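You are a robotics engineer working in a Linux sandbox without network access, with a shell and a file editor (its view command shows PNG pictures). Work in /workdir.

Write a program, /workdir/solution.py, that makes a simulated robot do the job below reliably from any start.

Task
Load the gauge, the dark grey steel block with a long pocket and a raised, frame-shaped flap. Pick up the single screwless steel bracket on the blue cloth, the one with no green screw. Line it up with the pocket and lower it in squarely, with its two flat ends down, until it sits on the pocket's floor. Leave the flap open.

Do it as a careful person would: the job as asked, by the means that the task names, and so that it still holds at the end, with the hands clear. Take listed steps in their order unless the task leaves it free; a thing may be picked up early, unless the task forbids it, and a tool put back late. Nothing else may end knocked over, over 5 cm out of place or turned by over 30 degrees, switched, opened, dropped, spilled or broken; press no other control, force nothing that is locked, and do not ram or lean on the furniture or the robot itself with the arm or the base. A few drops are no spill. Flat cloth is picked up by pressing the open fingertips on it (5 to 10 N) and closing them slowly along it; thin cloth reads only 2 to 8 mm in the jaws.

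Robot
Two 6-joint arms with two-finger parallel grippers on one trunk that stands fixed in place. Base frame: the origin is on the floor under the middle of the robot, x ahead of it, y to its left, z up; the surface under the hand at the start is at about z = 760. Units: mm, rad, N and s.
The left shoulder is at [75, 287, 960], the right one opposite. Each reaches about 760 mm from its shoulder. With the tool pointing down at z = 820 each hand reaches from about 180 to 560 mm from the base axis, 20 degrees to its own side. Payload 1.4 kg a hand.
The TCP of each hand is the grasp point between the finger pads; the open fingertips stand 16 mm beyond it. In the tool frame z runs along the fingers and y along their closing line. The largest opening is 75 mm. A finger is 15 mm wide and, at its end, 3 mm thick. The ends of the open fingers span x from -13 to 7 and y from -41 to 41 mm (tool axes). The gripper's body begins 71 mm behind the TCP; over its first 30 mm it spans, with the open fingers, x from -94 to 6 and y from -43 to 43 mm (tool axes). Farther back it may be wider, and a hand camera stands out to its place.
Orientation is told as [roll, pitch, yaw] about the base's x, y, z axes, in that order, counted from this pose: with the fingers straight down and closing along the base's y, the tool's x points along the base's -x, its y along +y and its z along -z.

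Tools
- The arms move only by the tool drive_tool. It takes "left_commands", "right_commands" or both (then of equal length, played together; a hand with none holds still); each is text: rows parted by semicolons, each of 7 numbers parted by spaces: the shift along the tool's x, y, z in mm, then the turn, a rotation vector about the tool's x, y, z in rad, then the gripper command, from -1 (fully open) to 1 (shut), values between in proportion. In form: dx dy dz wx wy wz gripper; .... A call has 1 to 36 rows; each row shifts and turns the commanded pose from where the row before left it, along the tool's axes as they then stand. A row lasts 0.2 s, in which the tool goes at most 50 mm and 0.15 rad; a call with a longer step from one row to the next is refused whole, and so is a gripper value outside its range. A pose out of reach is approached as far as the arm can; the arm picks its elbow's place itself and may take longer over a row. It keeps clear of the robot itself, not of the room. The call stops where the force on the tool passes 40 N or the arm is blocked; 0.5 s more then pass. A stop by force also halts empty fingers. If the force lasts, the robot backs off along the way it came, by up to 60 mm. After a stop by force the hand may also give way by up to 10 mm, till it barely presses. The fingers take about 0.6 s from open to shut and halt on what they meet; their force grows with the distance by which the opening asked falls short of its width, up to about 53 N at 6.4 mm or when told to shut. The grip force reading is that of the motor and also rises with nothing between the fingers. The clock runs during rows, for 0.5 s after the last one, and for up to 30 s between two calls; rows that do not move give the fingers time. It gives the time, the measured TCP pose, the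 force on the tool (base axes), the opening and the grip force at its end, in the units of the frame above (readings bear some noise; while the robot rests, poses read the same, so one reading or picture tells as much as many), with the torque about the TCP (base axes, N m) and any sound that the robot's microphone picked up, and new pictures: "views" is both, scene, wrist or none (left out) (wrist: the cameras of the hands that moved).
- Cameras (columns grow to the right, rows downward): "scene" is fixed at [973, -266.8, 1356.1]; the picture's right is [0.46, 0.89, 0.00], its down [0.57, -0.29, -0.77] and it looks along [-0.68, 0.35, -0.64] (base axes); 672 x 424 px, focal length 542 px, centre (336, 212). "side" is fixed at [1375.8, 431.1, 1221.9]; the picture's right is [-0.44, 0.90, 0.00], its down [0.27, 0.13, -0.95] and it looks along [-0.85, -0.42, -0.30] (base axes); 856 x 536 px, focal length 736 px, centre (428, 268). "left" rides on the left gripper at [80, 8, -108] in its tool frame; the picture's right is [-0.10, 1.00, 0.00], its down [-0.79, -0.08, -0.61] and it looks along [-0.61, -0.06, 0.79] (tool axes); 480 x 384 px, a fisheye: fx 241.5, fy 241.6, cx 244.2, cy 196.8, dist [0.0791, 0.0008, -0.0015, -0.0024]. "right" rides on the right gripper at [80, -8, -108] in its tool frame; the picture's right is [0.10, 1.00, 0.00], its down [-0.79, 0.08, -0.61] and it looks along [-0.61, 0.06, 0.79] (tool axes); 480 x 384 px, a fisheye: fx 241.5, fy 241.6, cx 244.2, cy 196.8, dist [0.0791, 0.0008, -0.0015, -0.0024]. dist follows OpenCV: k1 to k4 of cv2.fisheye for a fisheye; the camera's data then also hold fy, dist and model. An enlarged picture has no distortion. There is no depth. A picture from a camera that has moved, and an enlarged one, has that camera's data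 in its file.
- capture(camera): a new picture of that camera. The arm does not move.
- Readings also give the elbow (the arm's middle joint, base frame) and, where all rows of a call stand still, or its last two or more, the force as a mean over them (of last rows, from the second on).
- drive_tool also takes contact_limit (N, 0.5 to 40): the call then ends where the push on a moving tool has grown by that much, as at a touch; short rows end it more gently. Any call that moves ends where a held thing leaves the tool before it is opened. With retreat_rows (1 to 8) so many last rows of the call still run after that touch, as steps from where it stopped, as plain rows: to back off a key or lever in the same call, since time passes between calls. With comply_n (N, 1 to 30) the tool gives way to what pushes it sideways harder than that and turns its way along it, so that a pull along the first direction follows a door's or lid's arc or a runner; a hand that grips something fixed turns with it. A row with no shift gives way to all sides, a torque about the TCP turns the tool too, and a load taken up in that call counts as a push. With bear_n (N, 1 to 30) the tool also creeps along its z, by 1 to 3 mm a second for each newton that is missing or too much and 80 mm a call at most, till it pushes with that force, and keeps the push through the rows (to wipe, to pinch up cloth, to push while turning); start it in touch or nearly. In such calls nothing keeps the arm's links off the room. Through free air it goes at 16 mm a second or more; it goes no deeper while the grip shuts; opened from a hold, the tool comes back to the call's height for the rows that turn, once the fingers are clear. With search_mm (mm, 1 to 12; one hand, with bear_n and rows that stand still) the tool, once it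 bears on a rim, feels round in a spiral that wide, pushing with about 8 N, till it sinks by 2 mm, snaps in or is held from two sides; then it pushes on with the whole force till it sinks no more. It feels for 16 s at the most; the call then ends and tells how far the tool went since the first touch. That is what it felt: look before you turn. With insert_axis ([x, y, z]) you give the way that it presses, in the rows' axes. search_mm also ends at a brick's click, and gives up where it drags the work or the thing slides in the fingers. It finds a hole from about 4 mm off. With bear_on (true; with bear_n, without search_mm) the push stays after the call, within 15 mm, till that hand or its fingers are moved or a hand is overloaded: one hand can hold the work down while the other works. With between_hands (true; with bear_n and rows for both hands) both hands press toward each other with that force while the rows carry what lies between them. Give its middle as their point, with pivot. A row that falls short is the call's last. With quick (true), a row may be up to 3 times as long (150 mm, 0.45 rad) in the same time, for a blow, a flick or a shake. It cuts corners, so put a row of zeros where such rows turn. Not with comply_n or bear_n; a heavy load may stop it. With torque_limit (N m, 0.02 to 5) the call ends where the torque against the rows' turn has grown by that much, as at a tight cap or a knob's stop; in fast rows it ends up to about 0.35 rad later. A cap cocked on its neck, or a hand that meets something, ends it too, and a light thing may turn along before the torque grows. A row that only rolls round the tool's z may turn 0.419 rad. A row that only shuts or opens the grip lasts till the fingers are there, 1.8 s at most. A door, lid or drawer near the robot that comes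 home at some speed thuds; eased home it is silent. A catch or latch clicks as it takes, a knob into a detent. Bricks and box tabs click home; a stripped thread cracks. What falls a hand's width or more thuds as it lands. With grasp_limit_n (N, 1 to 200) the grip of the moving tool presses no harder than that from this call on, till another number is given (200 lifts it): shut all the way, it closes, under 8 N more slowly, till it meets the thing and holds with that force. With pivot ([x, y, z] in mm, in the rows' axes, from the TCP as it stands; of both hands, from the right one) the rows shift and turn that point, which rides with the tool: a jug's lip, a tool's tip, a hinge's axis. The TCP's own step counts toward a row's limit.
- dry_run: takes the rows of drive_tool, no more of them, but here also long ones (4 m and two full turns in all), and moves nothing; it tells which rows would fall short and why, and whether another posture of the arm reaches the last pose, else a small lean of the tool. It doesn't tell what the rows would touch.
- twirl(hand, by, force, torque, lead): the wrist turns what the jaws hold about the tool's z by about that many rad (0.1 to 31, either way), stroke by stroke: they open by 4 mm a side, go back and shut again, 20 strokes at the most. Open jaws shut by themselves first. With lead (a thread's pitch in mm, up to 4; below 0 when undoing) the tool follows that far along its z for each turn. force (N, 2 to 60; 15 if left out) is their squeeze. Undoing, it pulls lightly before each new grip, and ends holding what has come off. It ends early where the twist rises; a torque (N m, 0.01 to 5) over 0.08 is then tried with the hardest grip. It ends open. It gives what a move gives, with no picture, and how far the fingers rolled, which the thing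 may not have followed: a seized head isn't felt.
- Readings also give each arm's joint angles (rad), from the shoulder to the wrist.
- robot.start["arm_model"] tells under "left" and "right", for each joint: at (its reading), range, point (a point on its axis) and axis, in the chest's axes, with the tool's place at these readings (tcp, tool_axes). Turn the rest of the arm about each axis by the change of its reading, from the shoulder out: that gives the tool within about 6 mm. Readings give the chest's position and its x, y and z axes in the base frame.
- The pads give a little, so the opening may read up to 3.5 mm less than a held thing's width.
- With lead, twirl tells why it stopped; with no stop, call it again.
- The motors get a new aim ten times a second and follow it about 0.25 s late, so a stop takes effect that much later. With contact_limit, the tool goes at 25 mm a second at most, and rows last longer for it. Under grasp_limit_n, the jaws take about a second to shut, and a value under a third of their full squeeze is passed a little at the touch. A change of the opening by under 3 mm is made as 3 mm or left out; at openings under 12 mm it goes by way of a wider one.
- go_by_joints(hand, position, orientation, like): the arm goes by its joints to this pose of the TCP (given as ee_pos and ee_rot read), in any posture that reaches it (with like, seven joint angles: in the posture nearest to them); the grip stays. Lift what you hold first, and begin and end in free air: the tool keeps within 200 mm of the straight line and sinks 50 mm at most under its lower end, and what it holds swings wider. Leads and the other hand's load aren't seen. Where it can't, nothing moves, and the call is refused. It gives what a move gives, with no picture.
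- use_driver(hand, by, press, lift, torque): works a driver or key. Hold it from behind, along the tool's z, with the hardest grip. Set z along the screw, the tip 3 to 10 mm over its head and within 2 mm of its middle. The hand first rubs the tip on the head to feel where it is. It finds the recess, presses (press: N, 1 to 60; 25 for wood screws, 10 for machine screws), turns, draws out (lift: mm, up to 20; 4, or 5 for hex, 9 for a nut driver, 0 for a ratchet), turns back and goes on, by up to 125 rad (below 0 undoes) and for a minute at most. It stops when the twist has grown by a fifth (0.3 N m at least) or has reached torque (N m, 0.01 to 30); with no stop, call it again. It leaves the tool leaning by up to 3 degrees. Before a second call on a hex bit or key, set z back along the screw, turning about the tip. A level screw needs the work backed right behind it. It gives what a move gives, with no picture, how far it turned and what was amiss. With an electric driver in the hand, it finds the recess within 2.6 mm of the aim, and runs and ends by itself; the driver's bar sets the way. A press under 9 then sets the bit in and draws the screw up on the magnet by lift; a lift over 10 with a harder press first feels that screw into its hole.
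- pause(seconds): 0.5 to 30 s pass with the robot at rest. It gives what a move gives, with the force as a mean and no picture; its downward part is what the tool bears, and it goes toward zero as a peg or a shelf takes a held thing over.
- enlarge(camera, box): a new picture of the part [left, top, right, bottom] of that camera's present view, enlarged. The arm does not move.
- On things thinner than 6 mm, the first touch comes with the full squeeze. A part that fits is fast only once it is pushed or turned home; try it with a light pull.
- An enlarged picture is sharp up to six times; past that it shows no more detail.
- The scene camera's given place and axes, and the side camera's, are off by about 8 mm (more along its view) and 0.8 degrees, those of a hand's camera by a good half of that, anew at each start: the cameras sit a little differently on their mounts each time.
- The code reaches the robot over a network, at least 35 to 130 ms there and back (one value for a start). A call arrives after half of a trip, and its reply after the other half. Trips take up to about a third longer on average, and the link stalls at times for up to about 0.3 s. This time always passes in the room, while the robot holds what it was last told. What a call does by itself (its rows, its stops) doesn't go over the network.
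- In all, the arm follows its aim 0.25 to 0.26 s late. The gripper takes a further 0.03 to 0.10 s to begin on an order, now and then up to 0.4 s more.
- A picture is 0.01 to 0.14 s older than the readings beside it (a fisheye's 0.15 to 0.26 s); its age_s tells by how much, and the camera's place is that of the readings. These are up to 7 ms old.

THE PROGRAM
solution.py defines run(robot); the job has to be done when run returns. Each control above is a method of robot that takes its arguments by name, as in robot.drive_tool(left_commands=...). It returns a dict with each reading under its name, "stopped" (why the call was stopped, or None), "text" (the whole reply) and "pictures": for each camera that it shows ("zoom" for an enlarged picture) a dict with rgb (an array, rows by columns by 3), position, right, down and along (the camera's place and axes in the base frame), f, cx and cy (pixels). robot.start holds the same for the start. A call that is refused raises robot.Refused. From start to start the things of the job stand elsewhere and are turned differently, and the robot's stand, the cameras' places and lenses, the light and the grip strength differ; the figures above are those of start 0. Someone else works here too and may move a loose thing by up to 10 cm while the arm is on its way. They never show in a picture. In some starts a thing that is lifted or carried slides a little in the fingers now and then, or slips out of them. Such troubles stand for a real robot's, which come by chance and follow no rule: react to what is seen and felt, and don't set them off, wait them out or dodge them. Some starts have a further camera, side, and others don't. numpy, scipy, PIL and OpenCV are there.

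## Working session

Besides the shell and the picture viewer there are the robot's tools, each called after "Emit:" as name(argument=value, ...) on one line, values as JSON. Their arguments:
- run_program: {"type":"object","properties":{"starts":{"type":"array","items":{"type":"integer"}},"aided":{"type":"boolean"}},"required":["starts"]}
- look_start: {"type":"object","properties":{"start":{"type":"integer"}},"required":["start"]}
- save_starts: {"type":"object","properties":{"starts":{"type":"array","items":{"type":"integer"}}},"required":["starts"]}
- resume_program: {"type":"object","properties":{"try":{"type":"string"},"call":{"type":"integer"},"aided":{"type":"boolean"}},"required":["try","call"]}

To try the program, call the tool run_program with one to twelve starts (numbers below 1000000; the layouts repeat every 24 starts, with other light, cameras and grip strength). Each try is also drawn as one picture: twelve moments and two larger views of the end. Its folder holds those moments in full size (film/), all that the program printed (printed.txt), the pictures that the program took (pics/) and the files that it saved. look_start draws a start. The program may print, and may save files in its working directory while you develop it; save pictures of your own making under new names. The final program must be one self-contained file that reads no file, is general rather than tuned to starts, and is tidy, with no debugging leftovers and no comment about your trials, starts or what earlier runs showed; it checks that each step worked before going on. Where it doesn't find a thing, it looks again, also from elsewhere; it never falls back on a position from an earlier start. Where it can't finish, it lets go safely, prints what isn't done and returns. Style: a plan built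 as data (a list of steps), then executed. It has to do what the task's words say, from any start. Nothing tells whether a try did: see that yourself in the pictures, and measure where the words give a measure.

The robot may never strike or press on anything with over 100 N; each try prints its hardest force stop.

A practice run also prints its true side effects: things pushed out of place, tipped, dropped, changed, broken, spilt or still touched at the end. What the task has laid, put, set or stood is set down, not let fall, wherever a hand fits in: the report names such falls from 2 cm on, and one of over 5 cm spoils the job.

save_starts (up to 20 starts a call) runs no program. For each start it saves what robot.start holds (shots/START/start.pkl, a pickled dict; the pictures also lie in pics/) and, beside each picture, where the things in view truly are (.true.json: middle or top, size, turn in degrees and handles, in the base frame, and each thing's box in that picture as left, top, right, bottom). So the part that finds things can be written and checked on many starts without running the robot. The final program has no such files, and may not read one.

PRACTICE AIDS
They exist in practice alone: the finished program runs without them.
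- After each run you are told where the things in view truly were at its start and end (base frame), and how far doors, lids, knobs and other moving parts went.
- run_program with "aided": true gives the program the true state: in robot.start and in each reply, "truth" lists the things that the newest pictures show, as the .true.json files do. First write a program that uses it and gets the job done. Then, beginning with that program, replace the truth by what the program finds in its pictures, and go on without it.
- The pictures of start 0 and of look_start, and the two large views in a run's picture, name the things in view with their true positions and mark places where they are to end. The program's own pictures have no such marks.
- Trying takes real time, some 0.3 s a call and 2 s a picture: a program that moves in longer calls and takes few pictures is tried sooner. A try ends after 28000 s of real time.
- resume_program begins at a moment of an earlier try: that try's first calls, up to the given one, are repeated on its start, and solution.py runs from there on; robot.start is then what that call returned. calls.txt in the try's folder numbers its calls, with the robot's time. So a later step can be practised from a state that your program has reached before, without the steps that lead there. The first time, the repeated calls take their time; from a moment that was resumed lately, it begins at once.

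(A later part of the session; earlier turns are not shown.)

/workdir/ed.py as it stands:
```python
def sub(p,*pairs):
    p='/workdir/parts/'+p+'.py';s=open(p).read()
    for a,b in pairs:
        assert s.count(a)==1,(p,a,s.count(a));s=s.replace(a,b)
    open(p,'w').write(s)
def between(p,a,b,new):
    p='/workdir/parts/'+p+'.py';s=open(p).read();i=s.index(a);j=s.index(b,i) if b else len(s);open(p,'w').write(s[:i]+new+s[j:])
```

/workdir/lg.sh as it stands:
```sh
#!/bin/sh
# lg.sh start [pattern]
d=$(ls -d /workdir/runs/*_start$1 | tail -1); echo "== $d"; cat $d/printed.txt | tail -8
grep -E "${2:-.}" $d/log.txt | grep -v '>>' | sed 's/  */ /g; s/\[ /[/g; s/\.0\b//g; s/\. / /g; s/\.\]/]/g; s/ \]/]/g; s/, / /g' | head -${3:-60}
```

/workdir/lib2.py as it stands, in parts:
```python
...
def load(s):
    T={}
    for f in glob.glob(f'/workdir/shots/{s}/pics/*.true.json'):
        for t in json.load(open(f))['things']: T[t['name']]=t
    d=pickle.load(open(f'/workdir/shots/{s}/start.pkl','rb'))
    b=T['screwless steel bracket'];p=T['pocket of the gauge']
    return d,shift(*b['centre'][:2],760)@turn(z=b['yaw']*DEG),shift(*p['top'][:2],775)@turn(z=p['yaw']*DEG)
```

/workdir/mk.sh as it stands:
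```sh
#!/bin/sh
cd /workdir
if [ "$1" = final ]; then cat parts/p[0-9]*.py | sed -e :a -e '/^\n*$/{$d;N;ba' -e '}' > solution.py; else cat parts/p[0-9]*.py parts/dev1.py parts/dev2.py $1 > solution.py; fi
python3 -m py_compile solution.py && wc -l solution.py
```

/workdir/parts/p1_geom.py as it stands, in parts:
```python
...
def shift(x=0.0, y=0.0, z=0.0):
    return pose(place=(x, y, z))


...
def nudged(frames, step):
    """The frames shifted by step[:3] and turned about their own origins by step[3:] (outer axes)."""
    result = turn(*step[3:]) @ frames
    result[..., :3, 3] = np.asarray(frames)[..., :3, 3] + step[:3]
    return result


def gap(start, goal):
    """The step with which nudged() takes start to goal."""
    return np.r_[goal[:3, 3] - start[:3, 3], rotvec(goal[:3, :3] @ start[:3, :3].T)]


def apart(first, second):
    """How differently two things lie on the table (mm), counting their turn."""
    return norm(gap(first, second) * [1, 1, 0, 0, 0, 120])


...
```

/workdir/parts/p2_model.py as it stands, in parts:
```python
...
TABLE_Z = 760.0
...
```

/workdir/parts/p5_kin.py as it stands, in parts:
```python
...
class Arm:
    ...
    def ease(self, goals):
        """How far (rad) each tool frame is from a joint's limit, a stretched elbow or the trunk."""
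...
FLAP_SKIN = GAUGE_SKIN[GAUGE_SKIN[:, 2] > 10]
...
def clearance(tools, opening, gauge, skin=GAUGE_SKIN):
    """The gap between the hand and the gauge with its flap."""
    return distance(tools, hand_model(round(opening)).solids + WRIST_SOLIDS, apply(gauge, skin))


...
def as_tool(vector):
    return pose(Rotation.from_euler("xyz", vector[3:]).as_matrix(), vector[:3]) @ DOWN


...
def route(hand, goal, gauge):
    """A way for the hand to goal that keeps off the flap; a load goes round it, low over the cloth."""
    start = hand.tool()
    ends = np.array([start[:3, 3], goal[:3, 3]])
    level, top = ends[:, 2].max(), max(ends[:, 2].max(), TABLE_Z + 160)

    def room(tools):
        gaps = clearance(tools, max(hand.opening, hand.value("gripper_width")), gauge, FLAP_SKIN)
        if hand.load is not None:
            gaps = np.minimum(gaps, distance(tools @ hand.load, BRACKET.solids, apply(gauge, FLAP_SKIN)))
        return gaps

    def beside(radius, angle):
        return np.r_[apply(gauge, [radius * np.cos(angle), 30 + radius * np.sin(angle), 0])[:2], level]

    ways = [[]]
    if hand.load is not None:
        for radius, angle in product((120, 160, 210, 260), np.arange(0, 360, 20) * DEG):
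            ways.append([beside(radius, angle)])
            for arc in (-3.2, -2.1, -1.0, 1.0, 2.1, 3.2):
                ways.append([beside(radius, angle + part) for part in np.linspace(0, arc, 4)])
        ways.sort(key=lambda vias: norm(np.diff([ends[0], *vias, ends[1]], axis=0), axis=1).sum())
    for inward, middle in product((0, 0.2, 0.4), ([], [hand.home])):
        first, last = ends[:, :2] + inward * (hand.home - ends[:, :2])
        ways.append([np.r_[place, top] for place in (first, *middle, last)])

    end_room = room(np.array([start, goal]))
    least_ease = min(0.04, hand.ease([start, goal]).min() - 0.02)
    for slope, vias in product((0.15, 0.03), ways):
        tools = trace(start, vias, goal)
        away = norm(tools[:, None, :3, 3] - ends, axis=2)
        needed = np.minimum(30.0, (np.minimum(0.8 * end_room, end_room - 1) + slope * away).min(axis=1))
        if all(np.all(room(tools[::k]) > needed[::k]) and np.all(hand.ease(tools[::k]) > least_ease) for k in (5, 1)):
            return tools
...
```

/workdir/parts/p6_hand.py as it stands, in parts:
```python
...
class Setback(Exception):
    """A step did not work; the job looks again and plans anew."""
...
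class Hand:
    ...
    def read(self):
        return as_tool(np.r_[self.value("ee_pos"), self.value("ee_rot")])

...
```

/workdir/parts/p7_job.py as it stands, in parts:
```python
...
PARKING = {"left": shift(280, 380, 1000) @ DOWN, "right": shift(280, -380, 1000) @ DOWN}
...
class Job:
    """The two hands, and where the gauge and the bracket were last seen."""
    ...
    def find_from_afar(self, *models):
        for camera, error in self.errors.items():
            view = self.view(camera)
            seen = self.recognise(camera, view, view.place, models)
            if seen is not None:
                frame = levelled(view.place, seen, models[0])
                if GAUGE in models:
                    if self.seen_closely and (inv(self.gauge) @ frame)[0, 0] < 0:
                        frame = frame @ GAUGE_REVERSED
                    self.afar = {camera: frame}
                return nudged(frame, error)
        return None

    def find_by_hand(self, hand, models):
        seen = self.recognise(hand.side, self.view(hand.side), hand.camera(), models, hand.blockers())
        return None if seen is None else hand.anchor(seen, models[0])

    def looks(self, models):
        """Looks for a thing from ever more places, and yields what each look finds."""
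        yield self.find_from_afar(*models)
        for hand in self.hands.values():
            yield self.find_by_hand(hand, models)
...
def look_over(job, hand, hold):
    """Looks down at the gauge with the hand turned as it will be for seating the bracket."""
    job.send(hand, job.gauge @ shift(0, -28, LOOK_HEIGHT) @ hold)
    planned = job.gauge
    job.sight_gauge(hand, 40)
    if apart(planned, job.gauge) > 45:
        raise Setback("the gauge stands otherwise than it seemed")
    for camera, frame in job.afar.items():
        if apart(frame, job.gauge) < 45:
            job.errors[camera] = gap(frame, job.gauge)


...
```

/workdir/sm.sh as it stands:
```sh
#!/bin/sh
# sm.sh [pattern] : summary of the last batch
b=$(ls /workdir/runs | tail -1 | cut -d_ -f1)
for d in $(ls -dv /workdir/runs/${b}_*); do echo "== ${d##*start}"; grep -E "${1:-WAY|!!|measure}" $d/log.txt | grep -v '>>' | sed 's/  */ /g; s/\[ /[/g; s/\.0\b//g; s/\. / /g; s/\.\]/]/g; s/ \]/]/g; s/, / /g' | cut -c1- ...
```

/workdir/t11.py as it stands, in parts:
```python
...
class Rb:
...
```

```bash
cd /workdir && for s in 53 95; do ./lg.sh $s 'plan |!!|measure|sight' 70 | cut -c1-170 | tail -8; grep -E "ee_pos|ee_rot|joint" runs/018_start$s/replies.txt | tail -6; done; cat lib2.py | head -40; cat t11.py; grep -n "def apart" -A4 parts/p1_geom.py
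```

```text
4 << make_plan cpu 1 ([445 124 770] -162 0 [760 780])
9 sight left G0.99/501 [-12.7 1.5 4] bias [0.5 0.7 -2.8]
11 sight left G0.98/539 [16 -4.6 0.4] bias [-0.5 0.9 -2.2]
12 sight left B0.95/412 [-6 1.8 4.4] bias [0.3 1.3 -2]
15 sight left B0.98/406 [0.5 0.3 -0] bias [1.1 1.2 -2.1]
18 sight left B0.97/396 [0.1 -0.2 -0] bias [1.4 1.3 -2]
40 sight left G0.98/589 [-2.9 2.4 -0] bias [-0.7 0.7 -3.1]
82 measure G1.00/545 B0.95/357 [0.19 -0.31 -6.33 0.55 0.21 -179.9]
left_ee_rot: [-0.035, -0.148, -0.436]
left_joint angles: [0.689, 0.85, 0.0, 0.939, 1.201, 1.573, 0.25]
right_ee_pos: [278.9, -380.0, 1002.7]
right_ee_rot: [-0.002, 0.0, 0.0]
right_joint angles: [-0.295, 0.012, 0.0, 1.723, 1.407, 1.573, -0.293]
left joints allow a turn about the tool's z of: [2.269, -1.745]
 plan G [456.96 -312.15 775 0 0 101.24] B [459.01 -83.84 760 0 0 5.22]
4 << make_plan cpu 1.1 ([464 -88 770] 6 0 [760 780])
8 sight right G0.99/666 [7.7 -1.4 2.9] bias [3.5 2 -4.1]
10 sight right B0.99/412 [7.8 -9 2.5] bias [2 3.2 -2.4]
13 sight right B0.99/406 [0.6 -1.6 -0.2] bias [2.6 3.4 -2.4]
16 sight right B0.99/404 [-0.1 0 -0] bias [3 3.4 -2.5]
36 sight right G0.98/574 [31.3 19.3 1.6] bias [2.3 2.1 -4.3]
72 measure G0.98/535 B0.98/340 [0.28 0.17 -5.63 0.12 -0.07 179.98]
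left_ee_rot: [0.009, 0.016, -0.002]
left_joint angles: [-0.229, 0.12, 0.0, 1.714, 1.321, 1.583, -0.23]
right_ee_pos: [469.3, -298.9, 891.7]
right_ee_rot: [-0.072, -0.218, -1.314]
right_joint angles: [-0.007, 0.623, 0.0, 1.335, 1.196, 1.799, 1.318]
right joints allow a turn about the tool's z of: [0.698, -3.491]
import pickle,sys,json,glob,time
for f in sorted(x[15:-3] for x in glob.glob('/workdir/parts/p[0-9]*.py')): exec(open(f'/workdir/parts/{f}.py').read())
from tile import tile
np.set_printoptions(suppress=True,precision=3,linewidth=200)
def draw(view,items,s=1):
    im=cv2.resize(view.rgb.astype(np.uint8),None,fx=s,fy=s,interpolation=cv2.INTER_CUBIC)
    for k,(m,F,bl) in enumerate(items):
        P=edge_points(m,F)[0][visible_edges(m,F,bl)]
        for u in (view.project(P)+.5)*s-.5: cv2.circle(im,tuple(int(round(x*16)) for x in np.clip(u,-999,9999)),12,[(255,0,0),(0,255,0),(255,255,0)][k],-1,cv2.LINE_AA,4)
    return im
def load(s):
    T={}
    for f in glob.glob(f'/workdir/shots/{s}/pics/*.true.json'):
        for t in json.load(open(f))['things']: T[t['name']]=t
    d=pickle.load(open(f'/workdir/shots/{s}/start.pkl','rb'))
    b=T['screwless steel bracket'];p=T['pocket of the gauge']
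    return d,shift(*b['centre'][:2],760)@turn(z=b['yaw']*DEG),shift(*p['top'][:2],775)@turn(z=p['yaw']*DEG)
from lib2 import *
class Rb:
    def __init__(s,d): s.start=d
    def capture(s,camera): return s.start
def desc(a):
    if isinstance(a,Hand): return a.side[0]
    if isinstance(a,Grip): return 'w%.0f %s'%(a.width,','.join(map(str,(as_vector(a.frame)*[1,1,1,57.3,57.3,57.3]).round()[[0,3,4,5]].astype(int))))
    return ','.join(map(str,np.r_[a[:2,3],yaw_of(a)/DEG].round().astype(int)))
def rt(h,goal,G):
    r=route(h,goal,G);h.tool=lambda:goal
    return ' NOROUTE' if r is None else ' n%d'%len(r)+(' TOP' if h.load is not None and r[:,2,3].max()>880 else '')
def sim(d,B,G):
    j=Job(Rb(d));j.gauge=G;j.bracket=B
    try: make_plan(j);p=j.plan
    except Setback as e: return 'FAIL '+str(e)
    o=[]
    for st in p[:-3]:
        h=st.arguments[0]
        if st.action is look_over:
            T=h.within_reach(G@shift(0,-28,LOOK_HEIGHT)@st.arguments[1]);o.append('look %.2f'%h.ease(T)[0]+rt(h,T,G));continue
        o.append(' '.join(map(desc,st.arguments)))
        if st.action is pick_up:
            g=st.arguments[1];h.load=None;o[-1]+=' e%.2f'%h.ease(B@g.frame)[0]+rt(h,h.within_reach(shift(z=LOOK_HEIGHT)@B@g.frame),G);T=shift(z=CARRY_HEIGHT)@B@g.frame;h.tool=lambda T=T:T;h.load=inv(g.frame);h.grip=g;h.opening=0;h.value=lambda n,g=g:g.width
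        elif st.action is set_down: B=st.arguments[1];o[-1]+=rt(h,shift(z=CARRY_HEIGHT)@B@g.frame,G)
        else:
            e=best_entry(j,h);goal=G@WAITING@e.flip@g.frame
            o[-1]+=' %d,%d e%.2f %.2f room %.0f'%(e.end,e.side,h.ease(G@e.frame(STAGES[0].aim)@g.frame)[0],h.ease(goal)[0],clearance(G@shift(z=-6)@e.flip@g.frame,loosened(g),G)[0])+rt(h,goal,G)
    return ' | '.join(o)
if __name__=='__main__':
  for s in range(24):
    t=time.time();r=sim(*load(s));print(s,'%.0fs'%(time.time()-t),r)
57:def apart(first, second):
58-    """How differently two things lie on the table (mm), counting their turn."""
59-    return norm(gap(first, second) * [1, 1, 0, 0, 0, 120])
60-
61-
```

```bash
cd /workdir && grep -E "left_ee_pos" runs/018_start53/replies.txt | tail -2; cat > t19.py <<'E'
from t11 import *
for s,side,vec in ((5,'left',None),(23,'right',[469.3, -298.9, 891.7,-0.072, -0.218, -1.314])):
    d,B,G=load(s)
    if vec is None:
        import re
        t=open('runs/018_start53/replies.txt').read()
        vec=eval(re.findall(r'left_ee_pos: (.*)',t)[-1])+eval(re.findall(r'left_ee_rot: (.*)',t)[-1])
    j=Job(Rb(d));h=j.hands[side];T=as_tool(np.array(vec));h.tool=lambda:T
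    for op in (26,75):
        h.opening=op;h.value=lambda n:op
        print(s,op,route(h,PARKING[side],G) is None,clearance(T,op,G,FLAP_SKIN),h.ease(T))
        for z in (0,10,20,30,50,80): print(z,clearance(shift(z=z)@T,op,G,FLAP_SKIN),h.ease(shift(z=z)@T),end=';')
        print()
E
python3 t19.py
```

```text
left_ee_pos: [412.2, -3.7, 838.4]
left_ee_pos: [412.1, -3.8, 895.8]
5 26 True [35.907] [0.14]
0 [35.907] [0.14];10 [37.848] [0.123];20 [41.608] [0.105];30 [45.761] [0.086];50 [62.561] [0.046];80 [91.554] [-1.];
5 75 False [19.344] [0.14]
0 [19.344] [0.14];10 [28.319] [0.123];20 [37.007] [0.105];30 [45.695] [0.086];50 [62.561] [0.046];80 [91.554] [-1.];
23 26 False [29.958] [0.34]
0 [29.958] [0.34];10 [31.374] [0.303];20 [35.268] [0.266];30 [43.652] [0.228];50 [61.162] [0.148];80 [90.376] [0.019];
23 75 False [19.229] [0.34]
0 [19.229] [0.34];10 [27.278] [0.303];20 [35.268] [0.266];30 [43.652] [0.228];50 [61.162] [0.148];80 [90.376] [0.019];
```

```bash
cd /workdir && cat > e.py <<'E'
from ed import *
sub('p5_kin',
("""    level, top = ends[:, 2].max(), max(ends[:, 2].max(), TABLE_Z + 160)
""",""),
("""0])[:2], level]
""","""0])[:2], ends[:, 2].max()]
"""),
("""    for inward, middle in product((0, 0.2, 0.4), ([], [hand.home])):
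        first, last = ends[:, :2] + inward * (hand.home - ends[:, :2])
        ways.append([np.r_[place, top] for place in (first, *middle, last)])
""","""    for top, inward in product((TABLE_Z + 160, TABLE_Z + 200), (0, 0.2, 0.4)):
        first, last = np.c_[ends[:, :2] + inward * (hand.home - ends[:, :2]), np.maximum(ends[:, 2], top)]
        ways += [[first, last], [first, np.r_[hand.home, top], last]]
"""))
sub('p7_job',
("""        for camera, error in self.errors.items():
            view = self.view(camera)
""","""        for camera in self.errors:
            view = self.view(camera)
"""),
("""                    self.afar = {camera: frame}
                return nudged(frame, error)
        return None
""","""                    self.afar = {camera: frame}
                    if self.seen_closely and not self.errors[camera].any():
                        self.learn_errors()
                return nudged(frame, self.errors[camera])
        return None

    def learn_errors(self):
        \"\"\"A fixed camera's error is what lies between its word on the gauge and that of a hand's camera.\"\"\"
        for camera, frame in self.afar.items():
            if apart(frame, self.gauge) < 80:
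                self.errors[camera] = gap(frame, self.gauge)
"""),
("""    if apart(planned, job.gauge) > 45:
        raise Setback("the gauge stands otherwise than it seemed")
    for camera, frame in job.afar.items():
        if apart(frame, job.gauge) < 45:
            job.errors[camera] = gap(frame, job.gauge)
""","""    job.learn_errors()
    if apart(planned, job.gauge) > 45:
        raise Setback("the gauge stands otherwise than it seemed")
"""))
E
python3 e.py && ./mk.sh && python3 t19.py | grep -v ';' && python3 t11.py 2>&1 | grep -E "NOROUTE|FAIL|TOP" | cut -c1-250; ./sm.sh 'WAY|!!|measure'
```

```text
1618 solution.py
5 26 False [35.907] [0.14]
5 75 False [19.344] [0.14]
23 26 False [29.958] [0.34]
23 75 False [19.229] [0.34]
5 3s look 0.12 n12 | l w12 -12,0,-12,180 e0.47 n11 | l 1,-1 e0.25 0.20 room 2 n34 TOP
6 4s look 0.27 n13 | l w67 0,0,0,-90 e0.36 n13 | l 350,120,160 n5 | r w12 -11,6,-20,178 e0.24 n13 | r 1,1 e0.34 0.43 room 4 n23 TOP
16 2s look 0.60 n7 | r w12 -18,7,-28,-3 e0.35 n20 | r 1,1 e0.61 0.59 room 4 n30 TOP
== 48
103 WAY True r w12 -1 -1 ease 0.30 -00000112233345555
107 measure G0.91/472 B0.93/335 [0.18 -0.24 -5.94 0.5 -0.15 179.98]
== 52
47 WAY False l w12 1 1 ease 0.07 -0001122
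82 WAY True l w12 1 1 ease 0.11 -0000011223345555
86 measure G0.86/468 B0.96/342 [0.66 -0.08 -5.81 -0.04 -0.21 179.94]
== 53
78 WAY True l w12 1 -1 ease 0.30 -000000111223345555
82 measure G1.00/545 B0.95/357 [0.19 -0.31 -6.33 0.55 0.21 -179.9]
== 54
115 WAY True r w12 1 -1 ease 0.33 -000000111223345555
119 measure G0.93/532 B0.93/344 [-0.33 -0.43 -5.77 -0.72 0.18 0.03]
== 57
64 !! pick_up Setback('the bracket is not where it was') ([477 142 770] -141 0 [760 780])
140 !! line_up Setback('this hold does not reach into the pocket') ([359 -24 799] 81 1 [788 810])
166 !! look_over Setback('the gauge stands otherwise than it seemed') ([356 -53 770] 81 0 [760 780])
186 !! look_over Setback('the gauge stands otherwise than it seemed') ([356 -53 770] 81 0 [760 780])
206 !! look_over Setback('the gauge stands otherwise than it seemed') ([356 -53 770] 81 0 [760 780])
226 !! look_over Setback('the gauge stands otherwise than it seemed') ([356 -53 770] 81 0 [760 780])
246 !! look_over Setback('the gauge stands otherwise than it seemed') ([356 -53 770] 81 0 [760 780])
266 !! look_over Setback('the gauge stands otherwise than it seemed') ([356 -53 770] 81 0 [760 780])
286 !! look_over Setback('the gauge stands otherwise than it seemed') ([356 -53 770] 81 0 [760 780])
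== 61
14 !! pick_up Setback('the bracket is not where it was') ([323 24 770] 62 0 [760 780])
86 WAY True r w12 -1 -1 ease 0.75 -0000011223345555
90 measure G0.97/525 B0.94/310 [0.24 -0.12 -5.62 0.15 -0.16 179.88]
== 86
51 !! pick_up Setback('the bracket is not where it was') ([532 -57 770] 121 0 [760 780])
132 WAY True r w67 -1 -1 ease 0.06 -0000001112233445555
136 measure G0.91/664 B0.96/387 [-0 -0.82 -5.79 0.04 -0.08 -179.73]
== 88
75 WAY True r w12 1 1 ease 0.66 -0000011112334555
79 measure G0.84/485 B0.97/355 [-0.56 0.2 -5.58 -0.36 -0.07 -0.02]
== 94
69 WAY True r w67 1 1 ease 0.72 -00000011112334555
73 measure G0.93/614 B0.98/423 [0.26 -0.59 -5.79 -0.02 -0 179.85]
== 95
68 WAY True r w12 -1 -1 ease 0.55 -000111223345555
72 measure G0.98/535 B0.98/340 [0.28 0.17 -5.63 0.12 -0.07 179.98]
```

Emit:
run_program(starts=[57,49,50,51,55,58,59,60,65,66,67,68], aided=true)

```text
start 57: the program ran to its end; ended at 207 s after 145 calls; force stops 0; side effects: none; picture: runs/019_start57/film.png
truly, at the start (base frame, mm): screwless steel bracket middle [661.0, 149.0, 770.0], turned -179.0 degrees; pocket of the gauge top [478.0, -163.0, 769.0], turned 120.0 degrees; flap of the gauge middle [449.0, -180.0, 821.0], turned to 100.0 degrees (shut 0.0, open 100.0); steel pocket gauge middle [482.0, -161.0, 772.0], turned 120.0 degrees; brown liner paper middle [420.0, 450.0, 760.0], its own corners [[556.0, 289.0, 760.0], [533.0, 629.0, 760.0], [283.0, 611.0, 760.0], [307.0, 272.0, 760.0]], 100% lying open
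truly, at the end (base frame, mm): screwless steel bracket middle [478.0, -163.0, 780.0], turned 120.0 degrees; pocket of the gauge top [478.0, -163.0, 769.0], turned 120.0 degrees; brown liner paper middle [420.0, 450.0, 760.0], its own corners [[556.0, 289.0, 760.0], [533.0, 629.0, 760.0], [283.0, 611.0, 760.0], [307.0, 272.0, 760.0]], 100% lying open; flap of the gauge middle [449.0, -180.0, 821.0], turned to 100.0 degrees (shut 0.0, open 100.0); cream rag middle [540.0, -493.0, 777.0], its own corners [[533.0, -516.0, 761.0], [449.0, -506.0, 779.0], [533.0, -363.0, 761.0], [624.0, -503.0, 761.0]], 35% lying open; steel pocket gauge middle [482.0, -161.0, 772.0], turned 120.0 degrees
truly, parts that move: flap of the gauge turns from 0 (shut) to 100 (open) degrees: 100 at the start, 100 to 100 on the way, 100 at the end
Could not pick up the bracket: the bracket is not where it was.

start 49: the program ran to its end; ended at 116 s after 65 calls; force stops 0; side effects: none; picture: runs/019_start49/film.png
truly, at the start (base frame, mm): screwless steel bracket middle [426.0, 110.0, 770.0], turned 98.0 degrees; pocket of the gauge top [638.0, -71.0, 769.0], turned -69.0 degrees; brown liner paper middle [420.0, 450.0, 760.0], its own corners [[556.0, 289.0, 760.0], [533.0, 629.0, 760.0], [283.0, 611.0, 760.0], [307.0, 272.0, 760.0]], 100% lying open; steel pocket gauge middle [634.0, -72.0, 772.0], turned -69.0 degrees; flap of the gauge middle [670.0, -59.0, 821.0], turned to 100.0 degrees (shut 0.0, open 100.0)
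truly, at the end (base frame, mm): screwless steel bracket middle [638.0, -71.0, 780.0], turned 111.0 degrees; pocket of the gauge top [638.0, -71.0, 769.0], turned -69.0 degrees; brown liner paper middle [420.0, 450.0, 760.0], its own corners [[556.0, 289.0, 760.0], [533.0, 629.0, 760.0], [283.0, 611.0, 760.0], [307.0, 272.0, 760.0]], 100% lying open; cream rag middle [540.0, -493.0, 777.0], its own corners [[533.0, -516.0, 761.0], [449.0, -506.0, 779.0], [533.0, -363.0, 761.0], [624.0, -503.0, 761.0]], 35% lying open
truly, parts that move: flap of the gauge turns from 0 (shut) to 100 (open) degrees: 100 at the start, 100 to 100 on the way, 100 at the end

start 50: the program ran to its end; ended at 203 s after 126 calls; force stops 0; side effects: none; picture: runs/019_start50/film.png
truly, at the start (base frame, mm): screwless steel bracket middle [583.0, 50.0, 770.0], turned -78.0 degrees; pocket of the gauge top [507.0, -241.0, 769.0], turned 138.0 degrees; flap of the gauge middle [484.0, -266.0, 821.0], turned to 100.0 degrees (shut 0.0, open 100.0); steel pocket gauge middle [510.0, -238.0, 772.0], turned 138.0 degrees; brown liner paper middle [470.0, 400.0, 760.0], its own corners [[607.0, 239.0, 760.0], [583.0, 578.0, 760.0], [333.0, 561.0, 760.0], [357.0, 222.0, 760.0]], 100% lying open
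truly, at the end (base frame, mm): screwless steel bracket middle [506.0, -241.0, 780.0], turned -41.0 degrees; pocket of the gauge top [507.0, -241.0, 769.0], turned 139.0 degrees; flap of the gauge middle [484.0, -267.0, 821.0], turned to 100.0 degrees (shut 0.0, open 100.0); brown liner paper middle [470.0, 400.0, 760.0], its own corners [[607.0, 239.0, 760.0], [583.0, 578.0, 760.0], [333.0, 561.0, 760.0], [357.0, 222.0, 760.0]], 100% lying open; steel pocket gauge middle [509.0, -238.0, 772.0], turned 139.0 degrees; cream rag middle [590.0, -543.0, 777.0], its own corners [[583.0, -566.0, 761.0], [499.0, -557.0, 779.0], [583.0, -414.0, 761.0], [674.0, -553.0, 761.0]], 35% lying open
truly, parts that move: flap of the gauge turns from 0 (shut) to 100 (open) degrees: 100 at the start, 100 to 100 on the way, 100 at the end
Could not pick up the bracket: the bracket is not where it was.

start 51: the program ran to its end; ended at 178 s after 113 calls; force stops 0; side effects: none; picture: runs/019_start51/film.png
truly, at the start (base frame, mm): screwless steel bracket middle [502.0, -68.0, 770.0], turned -115.0 degrees; pocket of the gauge top [480.0, -208.0, 769.0], turned 32.0 degrees; flap of the gauge middle [462.0, -179.0, 821.0], turned to 100.0 degrees (shut 0.0, open 100.0); steel pocket gauge middle [482.0, -211.0, 772.0], turned 32.0 degrees; brown liner paper middle [470.0, 350.0, 760.0], its own corners [[607.0, 189.0, 760.0], [583.0, 528.0, 760.0], [333.0, 511.0, 760.0], [357.0, 172.0, 760.0]], 100% lying open
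truly, at the end (base frame, mm): screwless steel bracket middle [480.0, -208.0, 780.0], turned -148.0 degrees; pocket of the gauge top [480.0, -208.0, 769.0], turned 32.0 degrees; brown liner paper middle [470.0, 350.0, 760.0], its own corners [[607.0, 189.0, 760.0], [583.0, 528.0, 760.0], [333.0, 511.0, 760.0], [357.0, 172.0, 760.0]], 100% lying open; flap of the gauge middle [462.0, -179.0, 821.0], turned to 100.0 degrees (shut 0.0, open 100.0); steel pocket gauge middle [482.0, -211.0, 772.0], turned 32.0 degrees; cream rag middle [590.0, -593.0, 777.0], its own corners [[583.0, -616.0, 761.0], [499.0, -607.0, 779.0], [583.0, -464.0, 761.0], [674.0, -603.0, 761.0]], 35% lying open
truly, parts that move: flap of the gauge turns from 0 (shut) to 100 (open) degrees: 100 at the start, 100 to 100 on the way, 100 at the end

start 55: the program ran to its end; ended at 106 s after 71 calls; force stops 0; side effects: none; picture: runs/019_start55/film.png
truly, at the start (base frame, mm): screwless steel bracket middle [356.0, 116.0, 770.0], turned -112.0 degrees; pocket of the gauge top [348.0, -134.0, 769.0], turned -64.0 degrees; flap of the gauge middle [379.0, -119.0, 821.0], turned to 100.0 degrees (shut 0.0, open 100.0); steel pocket gauge middle [344.0, -136.0, 772.0], turned -64.0 degrees; brown liner paper middle [370.0, 400.0, 760.0], its own corners [[507.0, 239.0, 760.0], [483.0, 578.0, 760.0], [233.0, 561.0, 760.0], [257.0, 222.0, 760.0]], 100% lying open
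truly, at the end (base frame, mm): screwless steel bracket middle [348.0, -134.0, 780.0], turned -64.0 degrees; pocket of the gauge top [348.0, -134.0, 769.0], turned -64.0 degrees; brown liner paper middle [370.0, 400.0, 760.0], its own corners [[507.0, 239.0, 760.0], [483.0, 578.0, 760.0], [233.0, 561.0, 760.0], [257.0, 222.0, 760.0]], 100% lying open; flap of the gauge middle [379.0, -119.0, 821.0], turned to 100.0 degrees (shut 0.0, open 100.0); steel pocket gauge middle [344.0, -136.0, 772.0], turned -64.0 degrees; cream rag middle [490.0, -543.0, 777.0], its own corners [[483.0, -566.0, 761.0], [399.0, -557.0, 779.0], [483.0, -414.0, 761.0], [574.0, -553.0, 761.0]], 35% lying open
truly, parts that move: flap of the gauge turns from 0 (shut) to 100 (open) degrees: 100 at the start, 100 to 100 on the way, 100 at the end

start 58: the program ran to its end; ended at 118 s after 78 calls; force stops 0; side effects: none; picture: runs/019_start58/film.png
truly, at the start (base frame, mm): screwless steel bracket middle [423.0, 17.0, 770.0], turned 150.0 degrees; pocket of the gauge top [427.0, -144.0, 769.0], turned -162.0 degrees; flap of the gauge middle [437.0, -176.0, 821.0], turned to 100.0 degrees (shut 0.0, open 100.0); steel pocket gauge middle [426.0, -140.0, 772.0], turned -162.0 degrees; brown liner paper middle [470.0, 350.0, 760.0], its own corners [[607.0, 189.0, 760.0], [583.0, 528.0, 760.0], [333.0, 511.0, 760.0], [357.0, 172.0, 760.0]], 100% lying open
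truly, at the end (base frame, mm): screwless steel bracket middle [427.0, -144.0, 780.0], turned 18.0 degrees; pocket of the gauge top [427.0, -144.0, 769.0], turned -162.0 degrees; brown liner paper middle [470.0, 350.0, 760.0], its own corners [[607.0, 189.0, 760.0], [583.0, 528.0, 760.0], [333.0, 511.0, 760.0], [357.0, 172.0, 760.0]], 100% lying open; flap of the gauge middle [437.0, -176.0, 821.0], turned to 100.0 degrees (shut 0.0, open 100.0); steel pocket gauge middle [426.0, -140.0, 772.0], turned -162.0 degrees; cream rag middle [590.0, -593.0, 777.0], its own corners [[583.0, -616.0, 761.0], [499.0, -607.0, 779.0], [583.0, -464.0, 761.0], [674.0, -603.0, 761.0]], 35% lying open
truly, parts that move: flap of the gauge turns from 0 (shut) to 100 (open) degrees: 100 at the start, 100 to 100 on the way, 100 at the end

start 59: the program ran to its end; ended at 178 s after 112 calls; force stops 0; side effects: none; picture: runs/019_start59/film.png
truly, at the start (base frame, mm): screwless steel bracket middle [652.0, 79.0, 770.0], turned 177.0 degrees; pocket of the gauge top [516.0, -188.0, 769.0], turned -91.0 degrees; brown liner paper middle [420.0, 400.0, 760.0], its own corners [[556.0, 239.0, 760.0], [533.0, 579.0, 760.0], [283.0, 561.0, 760.0], [307.0, 222.0, 760.0]], 100% lying open; flap of the gauge middle [550.0, -188.0, 821.0], turned to 100.0 degrees (shut 0.0, open 100.0); steel pocket gauge middle [512.0, -188.0, 772.0], turned -91.0 degrees
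truly, at the end (base frame, mm): screwless steel bracket middle [516.0, -188.0, 780.0], turned 89.0 degrees; pocket of the gauge top [516.0, -188.0, 769.0], turned -91.0 degrees; brown liner paper middle [420.0, 400.0, 760.0], its own corners [[556.0, 239.0, 760.0], [533.0, 579.0, 760.0], [283.0, 561.0, 760.0], [307.0, 222.0, 760.0]], 100% lying open; cream rag middle [540.0, -543.0, 777.0], its own corners [[533.0, -566.0, 761.0], [449.0, -556.0, 779.0], [533.0, -413.0, 761.0], [624.0, -553.0, 761.0]], 35% lying open; flap of the gauge middle [550.0, -188.0, 821.0], turned to 100.0 degrees (shut 0.0, open 100.0); steel pocket gauge middle [512.0, -188.0, 772.0], turned -91.0 degrees
truly, parts that move: flap of the gauge turns from 0 (shut) to 100 (open) degrees: 100 at the start, 100 to 100 on the way, 100 at the end

start 60: the program ran to its end; ended at 134 s after 83 calls; force stops 0; side effects: none; picture: runs/019_start60/film.png
truly, at the start (base frame, mm): screwless steel bracket middle [470.0, 110.0, 770.0], turned -48.0 degrees; pocket of the gauge top [541.0, -235.0, 769.0], turned -31.0 degrees; brown liner paper middle [420.0, 400.0, 760.0], its own corners [[556.0, 239.0, 760.0], [533.0, 579.0, 760.0], [283.0, 561.0, 760.0], [307.0, 222.0, 760.0]], 100% lying open; flap of the gauge middle [559.0, -206.0, 821.0], turned to 100.0 degrees (shut 0.0, open 100.0); steel pocket gauge middle [539.0, -238.0, 772.0], turned -31.0 degrees
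truly, at the end (base frame, mm): screwless steel bracket middle [541.0, -234.0, 780.0], turned -31.0 degrees; pocket of the gauge top [541.0, -235.0, 769.0], turned -31.0 degrees; brown liner paper middle [420.0, 400.0, 760.0], its own corners [[556.0, 239.0, 760.0], [533.0, 579.0, 760.0], [283.0, 561.0, 760.0], [307.0, 222.0, 760.0]], 100% lying open; flap of the gauge middle [559.0, -206.0, 821.0], turned to 100.0 degrees (shut 0.0, open 100.0); steel pocket gauge middle [539.0, -238.0, 772.0], turned -31.0 degrees; cream rag middle [540.0, -543.0, 777.0], its own corners [[533.0, -566.0, 761.0], [449.0, -556.0, 779.0], [533.0, -413.0, 761.0], [624.0, -553.0, 761.0]], 35% lying open
truly, parts that move: flap of the gauge turns from 0 (shut) to 100 (open) degrees: 100 at the start, 100 to 100 on the way, 100 at the end
Could not pick up the bracket: the bracket is not where it was.

start 65: the program ran to its end; ended at 164 s after 120 calls; force stops 0; side effects: none; picture: runs/019_start65/film.png
truly, at the start (base frame, mm): screwless steel bracket middle [487.0, -17.0, 770.0], turned -98.0 degrees; pocket of the gauge top [346.0, -228.0, 769.0], turned 53.0 degrees; flap of the gauge middle [319.0, -208.0, 821.0], turned to 100.0 degrees (shut 0.0, open 100.0); steel pocket gauge middle [349.0, -230.0, 772.0], turned 53.0 degrees; brown liner paper middle [370.0, 450.0, 760.0], its own corners [[507.0, 289.0, 760.0], [483.0, 628.0, 760.0], [233.0, 611.0, 760.0], [257.0, 272.0, 760.0]], 100% lying open; cream rag middle [490.0, -493.0, 777.0], its own corners [[483.0, -516.0, 761.0], [399.0, -507.0, 779.0], [483.0, -364.0, 761.0], [574.0, -503.0, 761.0]], 35% lying open
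truly, at the end (base frame, mm): screwless steel bracket middle [346.0, -228.0, 780.0], turned -126.0 degrees; pocket of the gauge top [346.0, -228.0, 769.0], turned 53.0 degrees; brown liner paper middle [370.0, 450.0, 760.0], its own corners [[507.0, 289.0, 760.0], [483.0, 628.0, 760.0], [233.0, 611.0, 760.0], [257.0, 272.0, 760.0]], 100% lying open; flap of the gauge middle [319.0, -208.0, 821.0], turned to 100.0 degrees (shut 0.0, open 100.0); steel pocket gauge middle [349.0, -230.0, 772.0], turned 53.0 degrees; cream rag middle [490.0, -493.0, 777.0], its own corners [[483.0, -516.0, 761.0], [399.0, -507.0, 779.0], [483.0, -364.0, 761.0], [574.0, -503.0, 761.0]], 35% lying open
truly, parts that move: flap of the gauge turns from 0 (shut) to 100 (open) degrees: 100 at the start, 100 to 100 on the way, 100 at the end
Could not line it up with the pocket: the right hand stopped: stopped in row 20 (right hand): the held thing left the tool; the commanded pose is now the measured one.

start 66: the program ran to its end; ended at 146 s after 97 calls; force stops 0; side effects: none; picture: runs/019_start66/film.png
truly, at the start (base frame, mm): screwless steel bracket middle [429.0, 103.0, 770.0], turned 9.0 degrees; pocket of the gauge top [460.0, -71.0, 769.0], turned -57.0 degrees; flap of the gauge middle [489.0, -53.0, 821.0], turned to 100.0 degrees (shut 0.0, open 100.0); brown liner paper middle [420.0, 350.0, 760.0], its own corners [[557.0, 189.0, 760.0], [533.0, 528.0, 760.0], [283.0, 511.0, 760.0], [307.0, 172.0, 760.0]], 100% lying open; steel pocket gauge middle [457.0, -73.0, 772.0], turned -57.0 degrees
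truly, at the end (base frame, mm): screwless steel bracket middle [460.0, -71.0, 780.0], turned -57.0 degrees; pocket of the gauge top [460.0, -71.0, 769.0], turned -57.0 degrees; brown liner paper middle [420.0, 350.0, 760.0], its own corners [[557.0, 189.0, 760.0], [533.0, 528.0, 760.0], [283.0, 511.0, 760.0], [307.0, 172.0, 760.0]], 100% lying open; cream rag middle [540.0, -593.0, 777.0], its own corners [[533.0, -616.0, 761.0], [449.0, -607.0, 779.0], [533.0, -464.0, 761.0], [624.0, -603.0, 761.0]], 35% lying open; steel pocket gauge middle [457.0, -73.0, 772.0], turned -57.0 degrees; flap of the gauge middle [489.0, -53.0, 821.0], turned to 100.0 degrees (shut 0.0, open 100.0)
truly, parts that move: flap of the gauge turns from 0 (shut) to 100 (open) degrees: 100 at the start, 100 to 100 on the way, 100 at the end
Could not pick up the bracket: the bracket is not where it was.

start 67: the program ran to its end; ended at 182 s after 124 calls; force stops 0; side effects: none; picture: runs/019_start67/film.png
truly, at the start (base frame, mm): screwless steel bracket middle [407.0, 118.0, 770.0], turned 6.0 degrees; pocket of the gauge top [401.0, -61.0, 769.0], turned -76.0 degrees; flap of the gauge middle [434.0, -52.0, 821.0], turned to 100.0 degrees (shut 0.0, open 100.0); steel pocket gauge middle [397.0, -62.0, 772.0], turned -76.0 degrees; brown liner paper middle [420.0, 400.0, 760.0], its own corners [[556.0, 239.0, 760.0], [533.0, 579.0, 760.0], [283.0, 561.0, 760.0], [307.0, 222.0, 760.0]], 100% lying open
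truly, at the end (base frame, mm): screwless steel bracket middle [401.0, -61.0, 780.0], turned -76.0 degrees; pocket of the gauge top [401.0, -61.0, 769.0], turned -76.0 degrees; brown liner paper middle [420.0, 400.0, 760.0], its own corners [[556.0, 239.0, 760.0], [533.0, 579.0, 760.0], [283.0, 561.0, 760.0], [307.0, 222.0, 760.0]], 100% lying open; cream rag middle [540.0, -543.0, 777.0], its own corners [[533.0, -566.0, 761.0], [449.0, -556.0, 779.0], [533.0, -413.0, 761.0], [624.0, -553.0, 761.0]], 35% lying open; flap of the gauge middle [434.0, -52.0, 821.0], turned to 100.0 degrees (shut 0.0, open 100.0); steel pocket gauge middle [397.0, -62.0, 772.0], turned -76.0 degrees
truly, parts that move: flap of the gauge turns from 0 (shut) to 100 (open) degrees: 100 at the start, 100 to 100 on the way, 100 at the end
Could not pick up the bracket: the bracket is not where it was.

start 68: the program ran to its end; ended at 180 s after 126 calls; force stops 0; side effects: none; picture: runs/019_start68/film.png
truly, at the start (base frame, mm): screwless steel bracket middle [620.0, 82.0, 770.0], turned -46.0 degrees; pocket of the gauge top [578.0, -127.0, 769.0], turned -54.0 degrees; brown liner paper middle [420.0, 350.0, 760.0], its own corners [[557.0, 189.0, 760.0], [533.0, 528.0, 760.0], [283.0, 511.0, 760.0], [307.0, 172.0, 760.0]], 100% lying open; flap of the gauge middle [606.0, -107.0, 821.0], turned to 100.0 degrees (shut 0.0, open 100.0); steel pocket gauge middle [575.0, -129.0, 772.0], turned -54.0 degrees
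truly, at the end (base frame, mm): screwless steel bracket middle [578.0, -127.0, 780.0], turned -54.0 degrees; pocket of the gauge top [578.0, -127.0, 769.0], turned -54.0 degrees; brown liner paper middle [420.0, 350.0, 760.0], its own corners [[557.0, 189.0, 760.0], [533.0, 528.0, 760.0], [283.0, 511.0, 760.0], [307.0, 172.0, 760.0]], 100% lying open; cream rag middle [540.0, -593.0, 777.0], its own corners [[533.0, -616.0, 761.0], [449.0, -607.0, 779.0], [533.0, -464.0, 761.0], [624.0, -603.0, 761.0]], 35% lying open; steel pocket gauge middle [575.0, -129.0, 772.0], turned -54.0 degrees
truly, parts that move: flap of the gauge turns from 0 (shut) to 100 (open) degrees: 100 at the start, 100 to 100 on the way, 100 at the end
```

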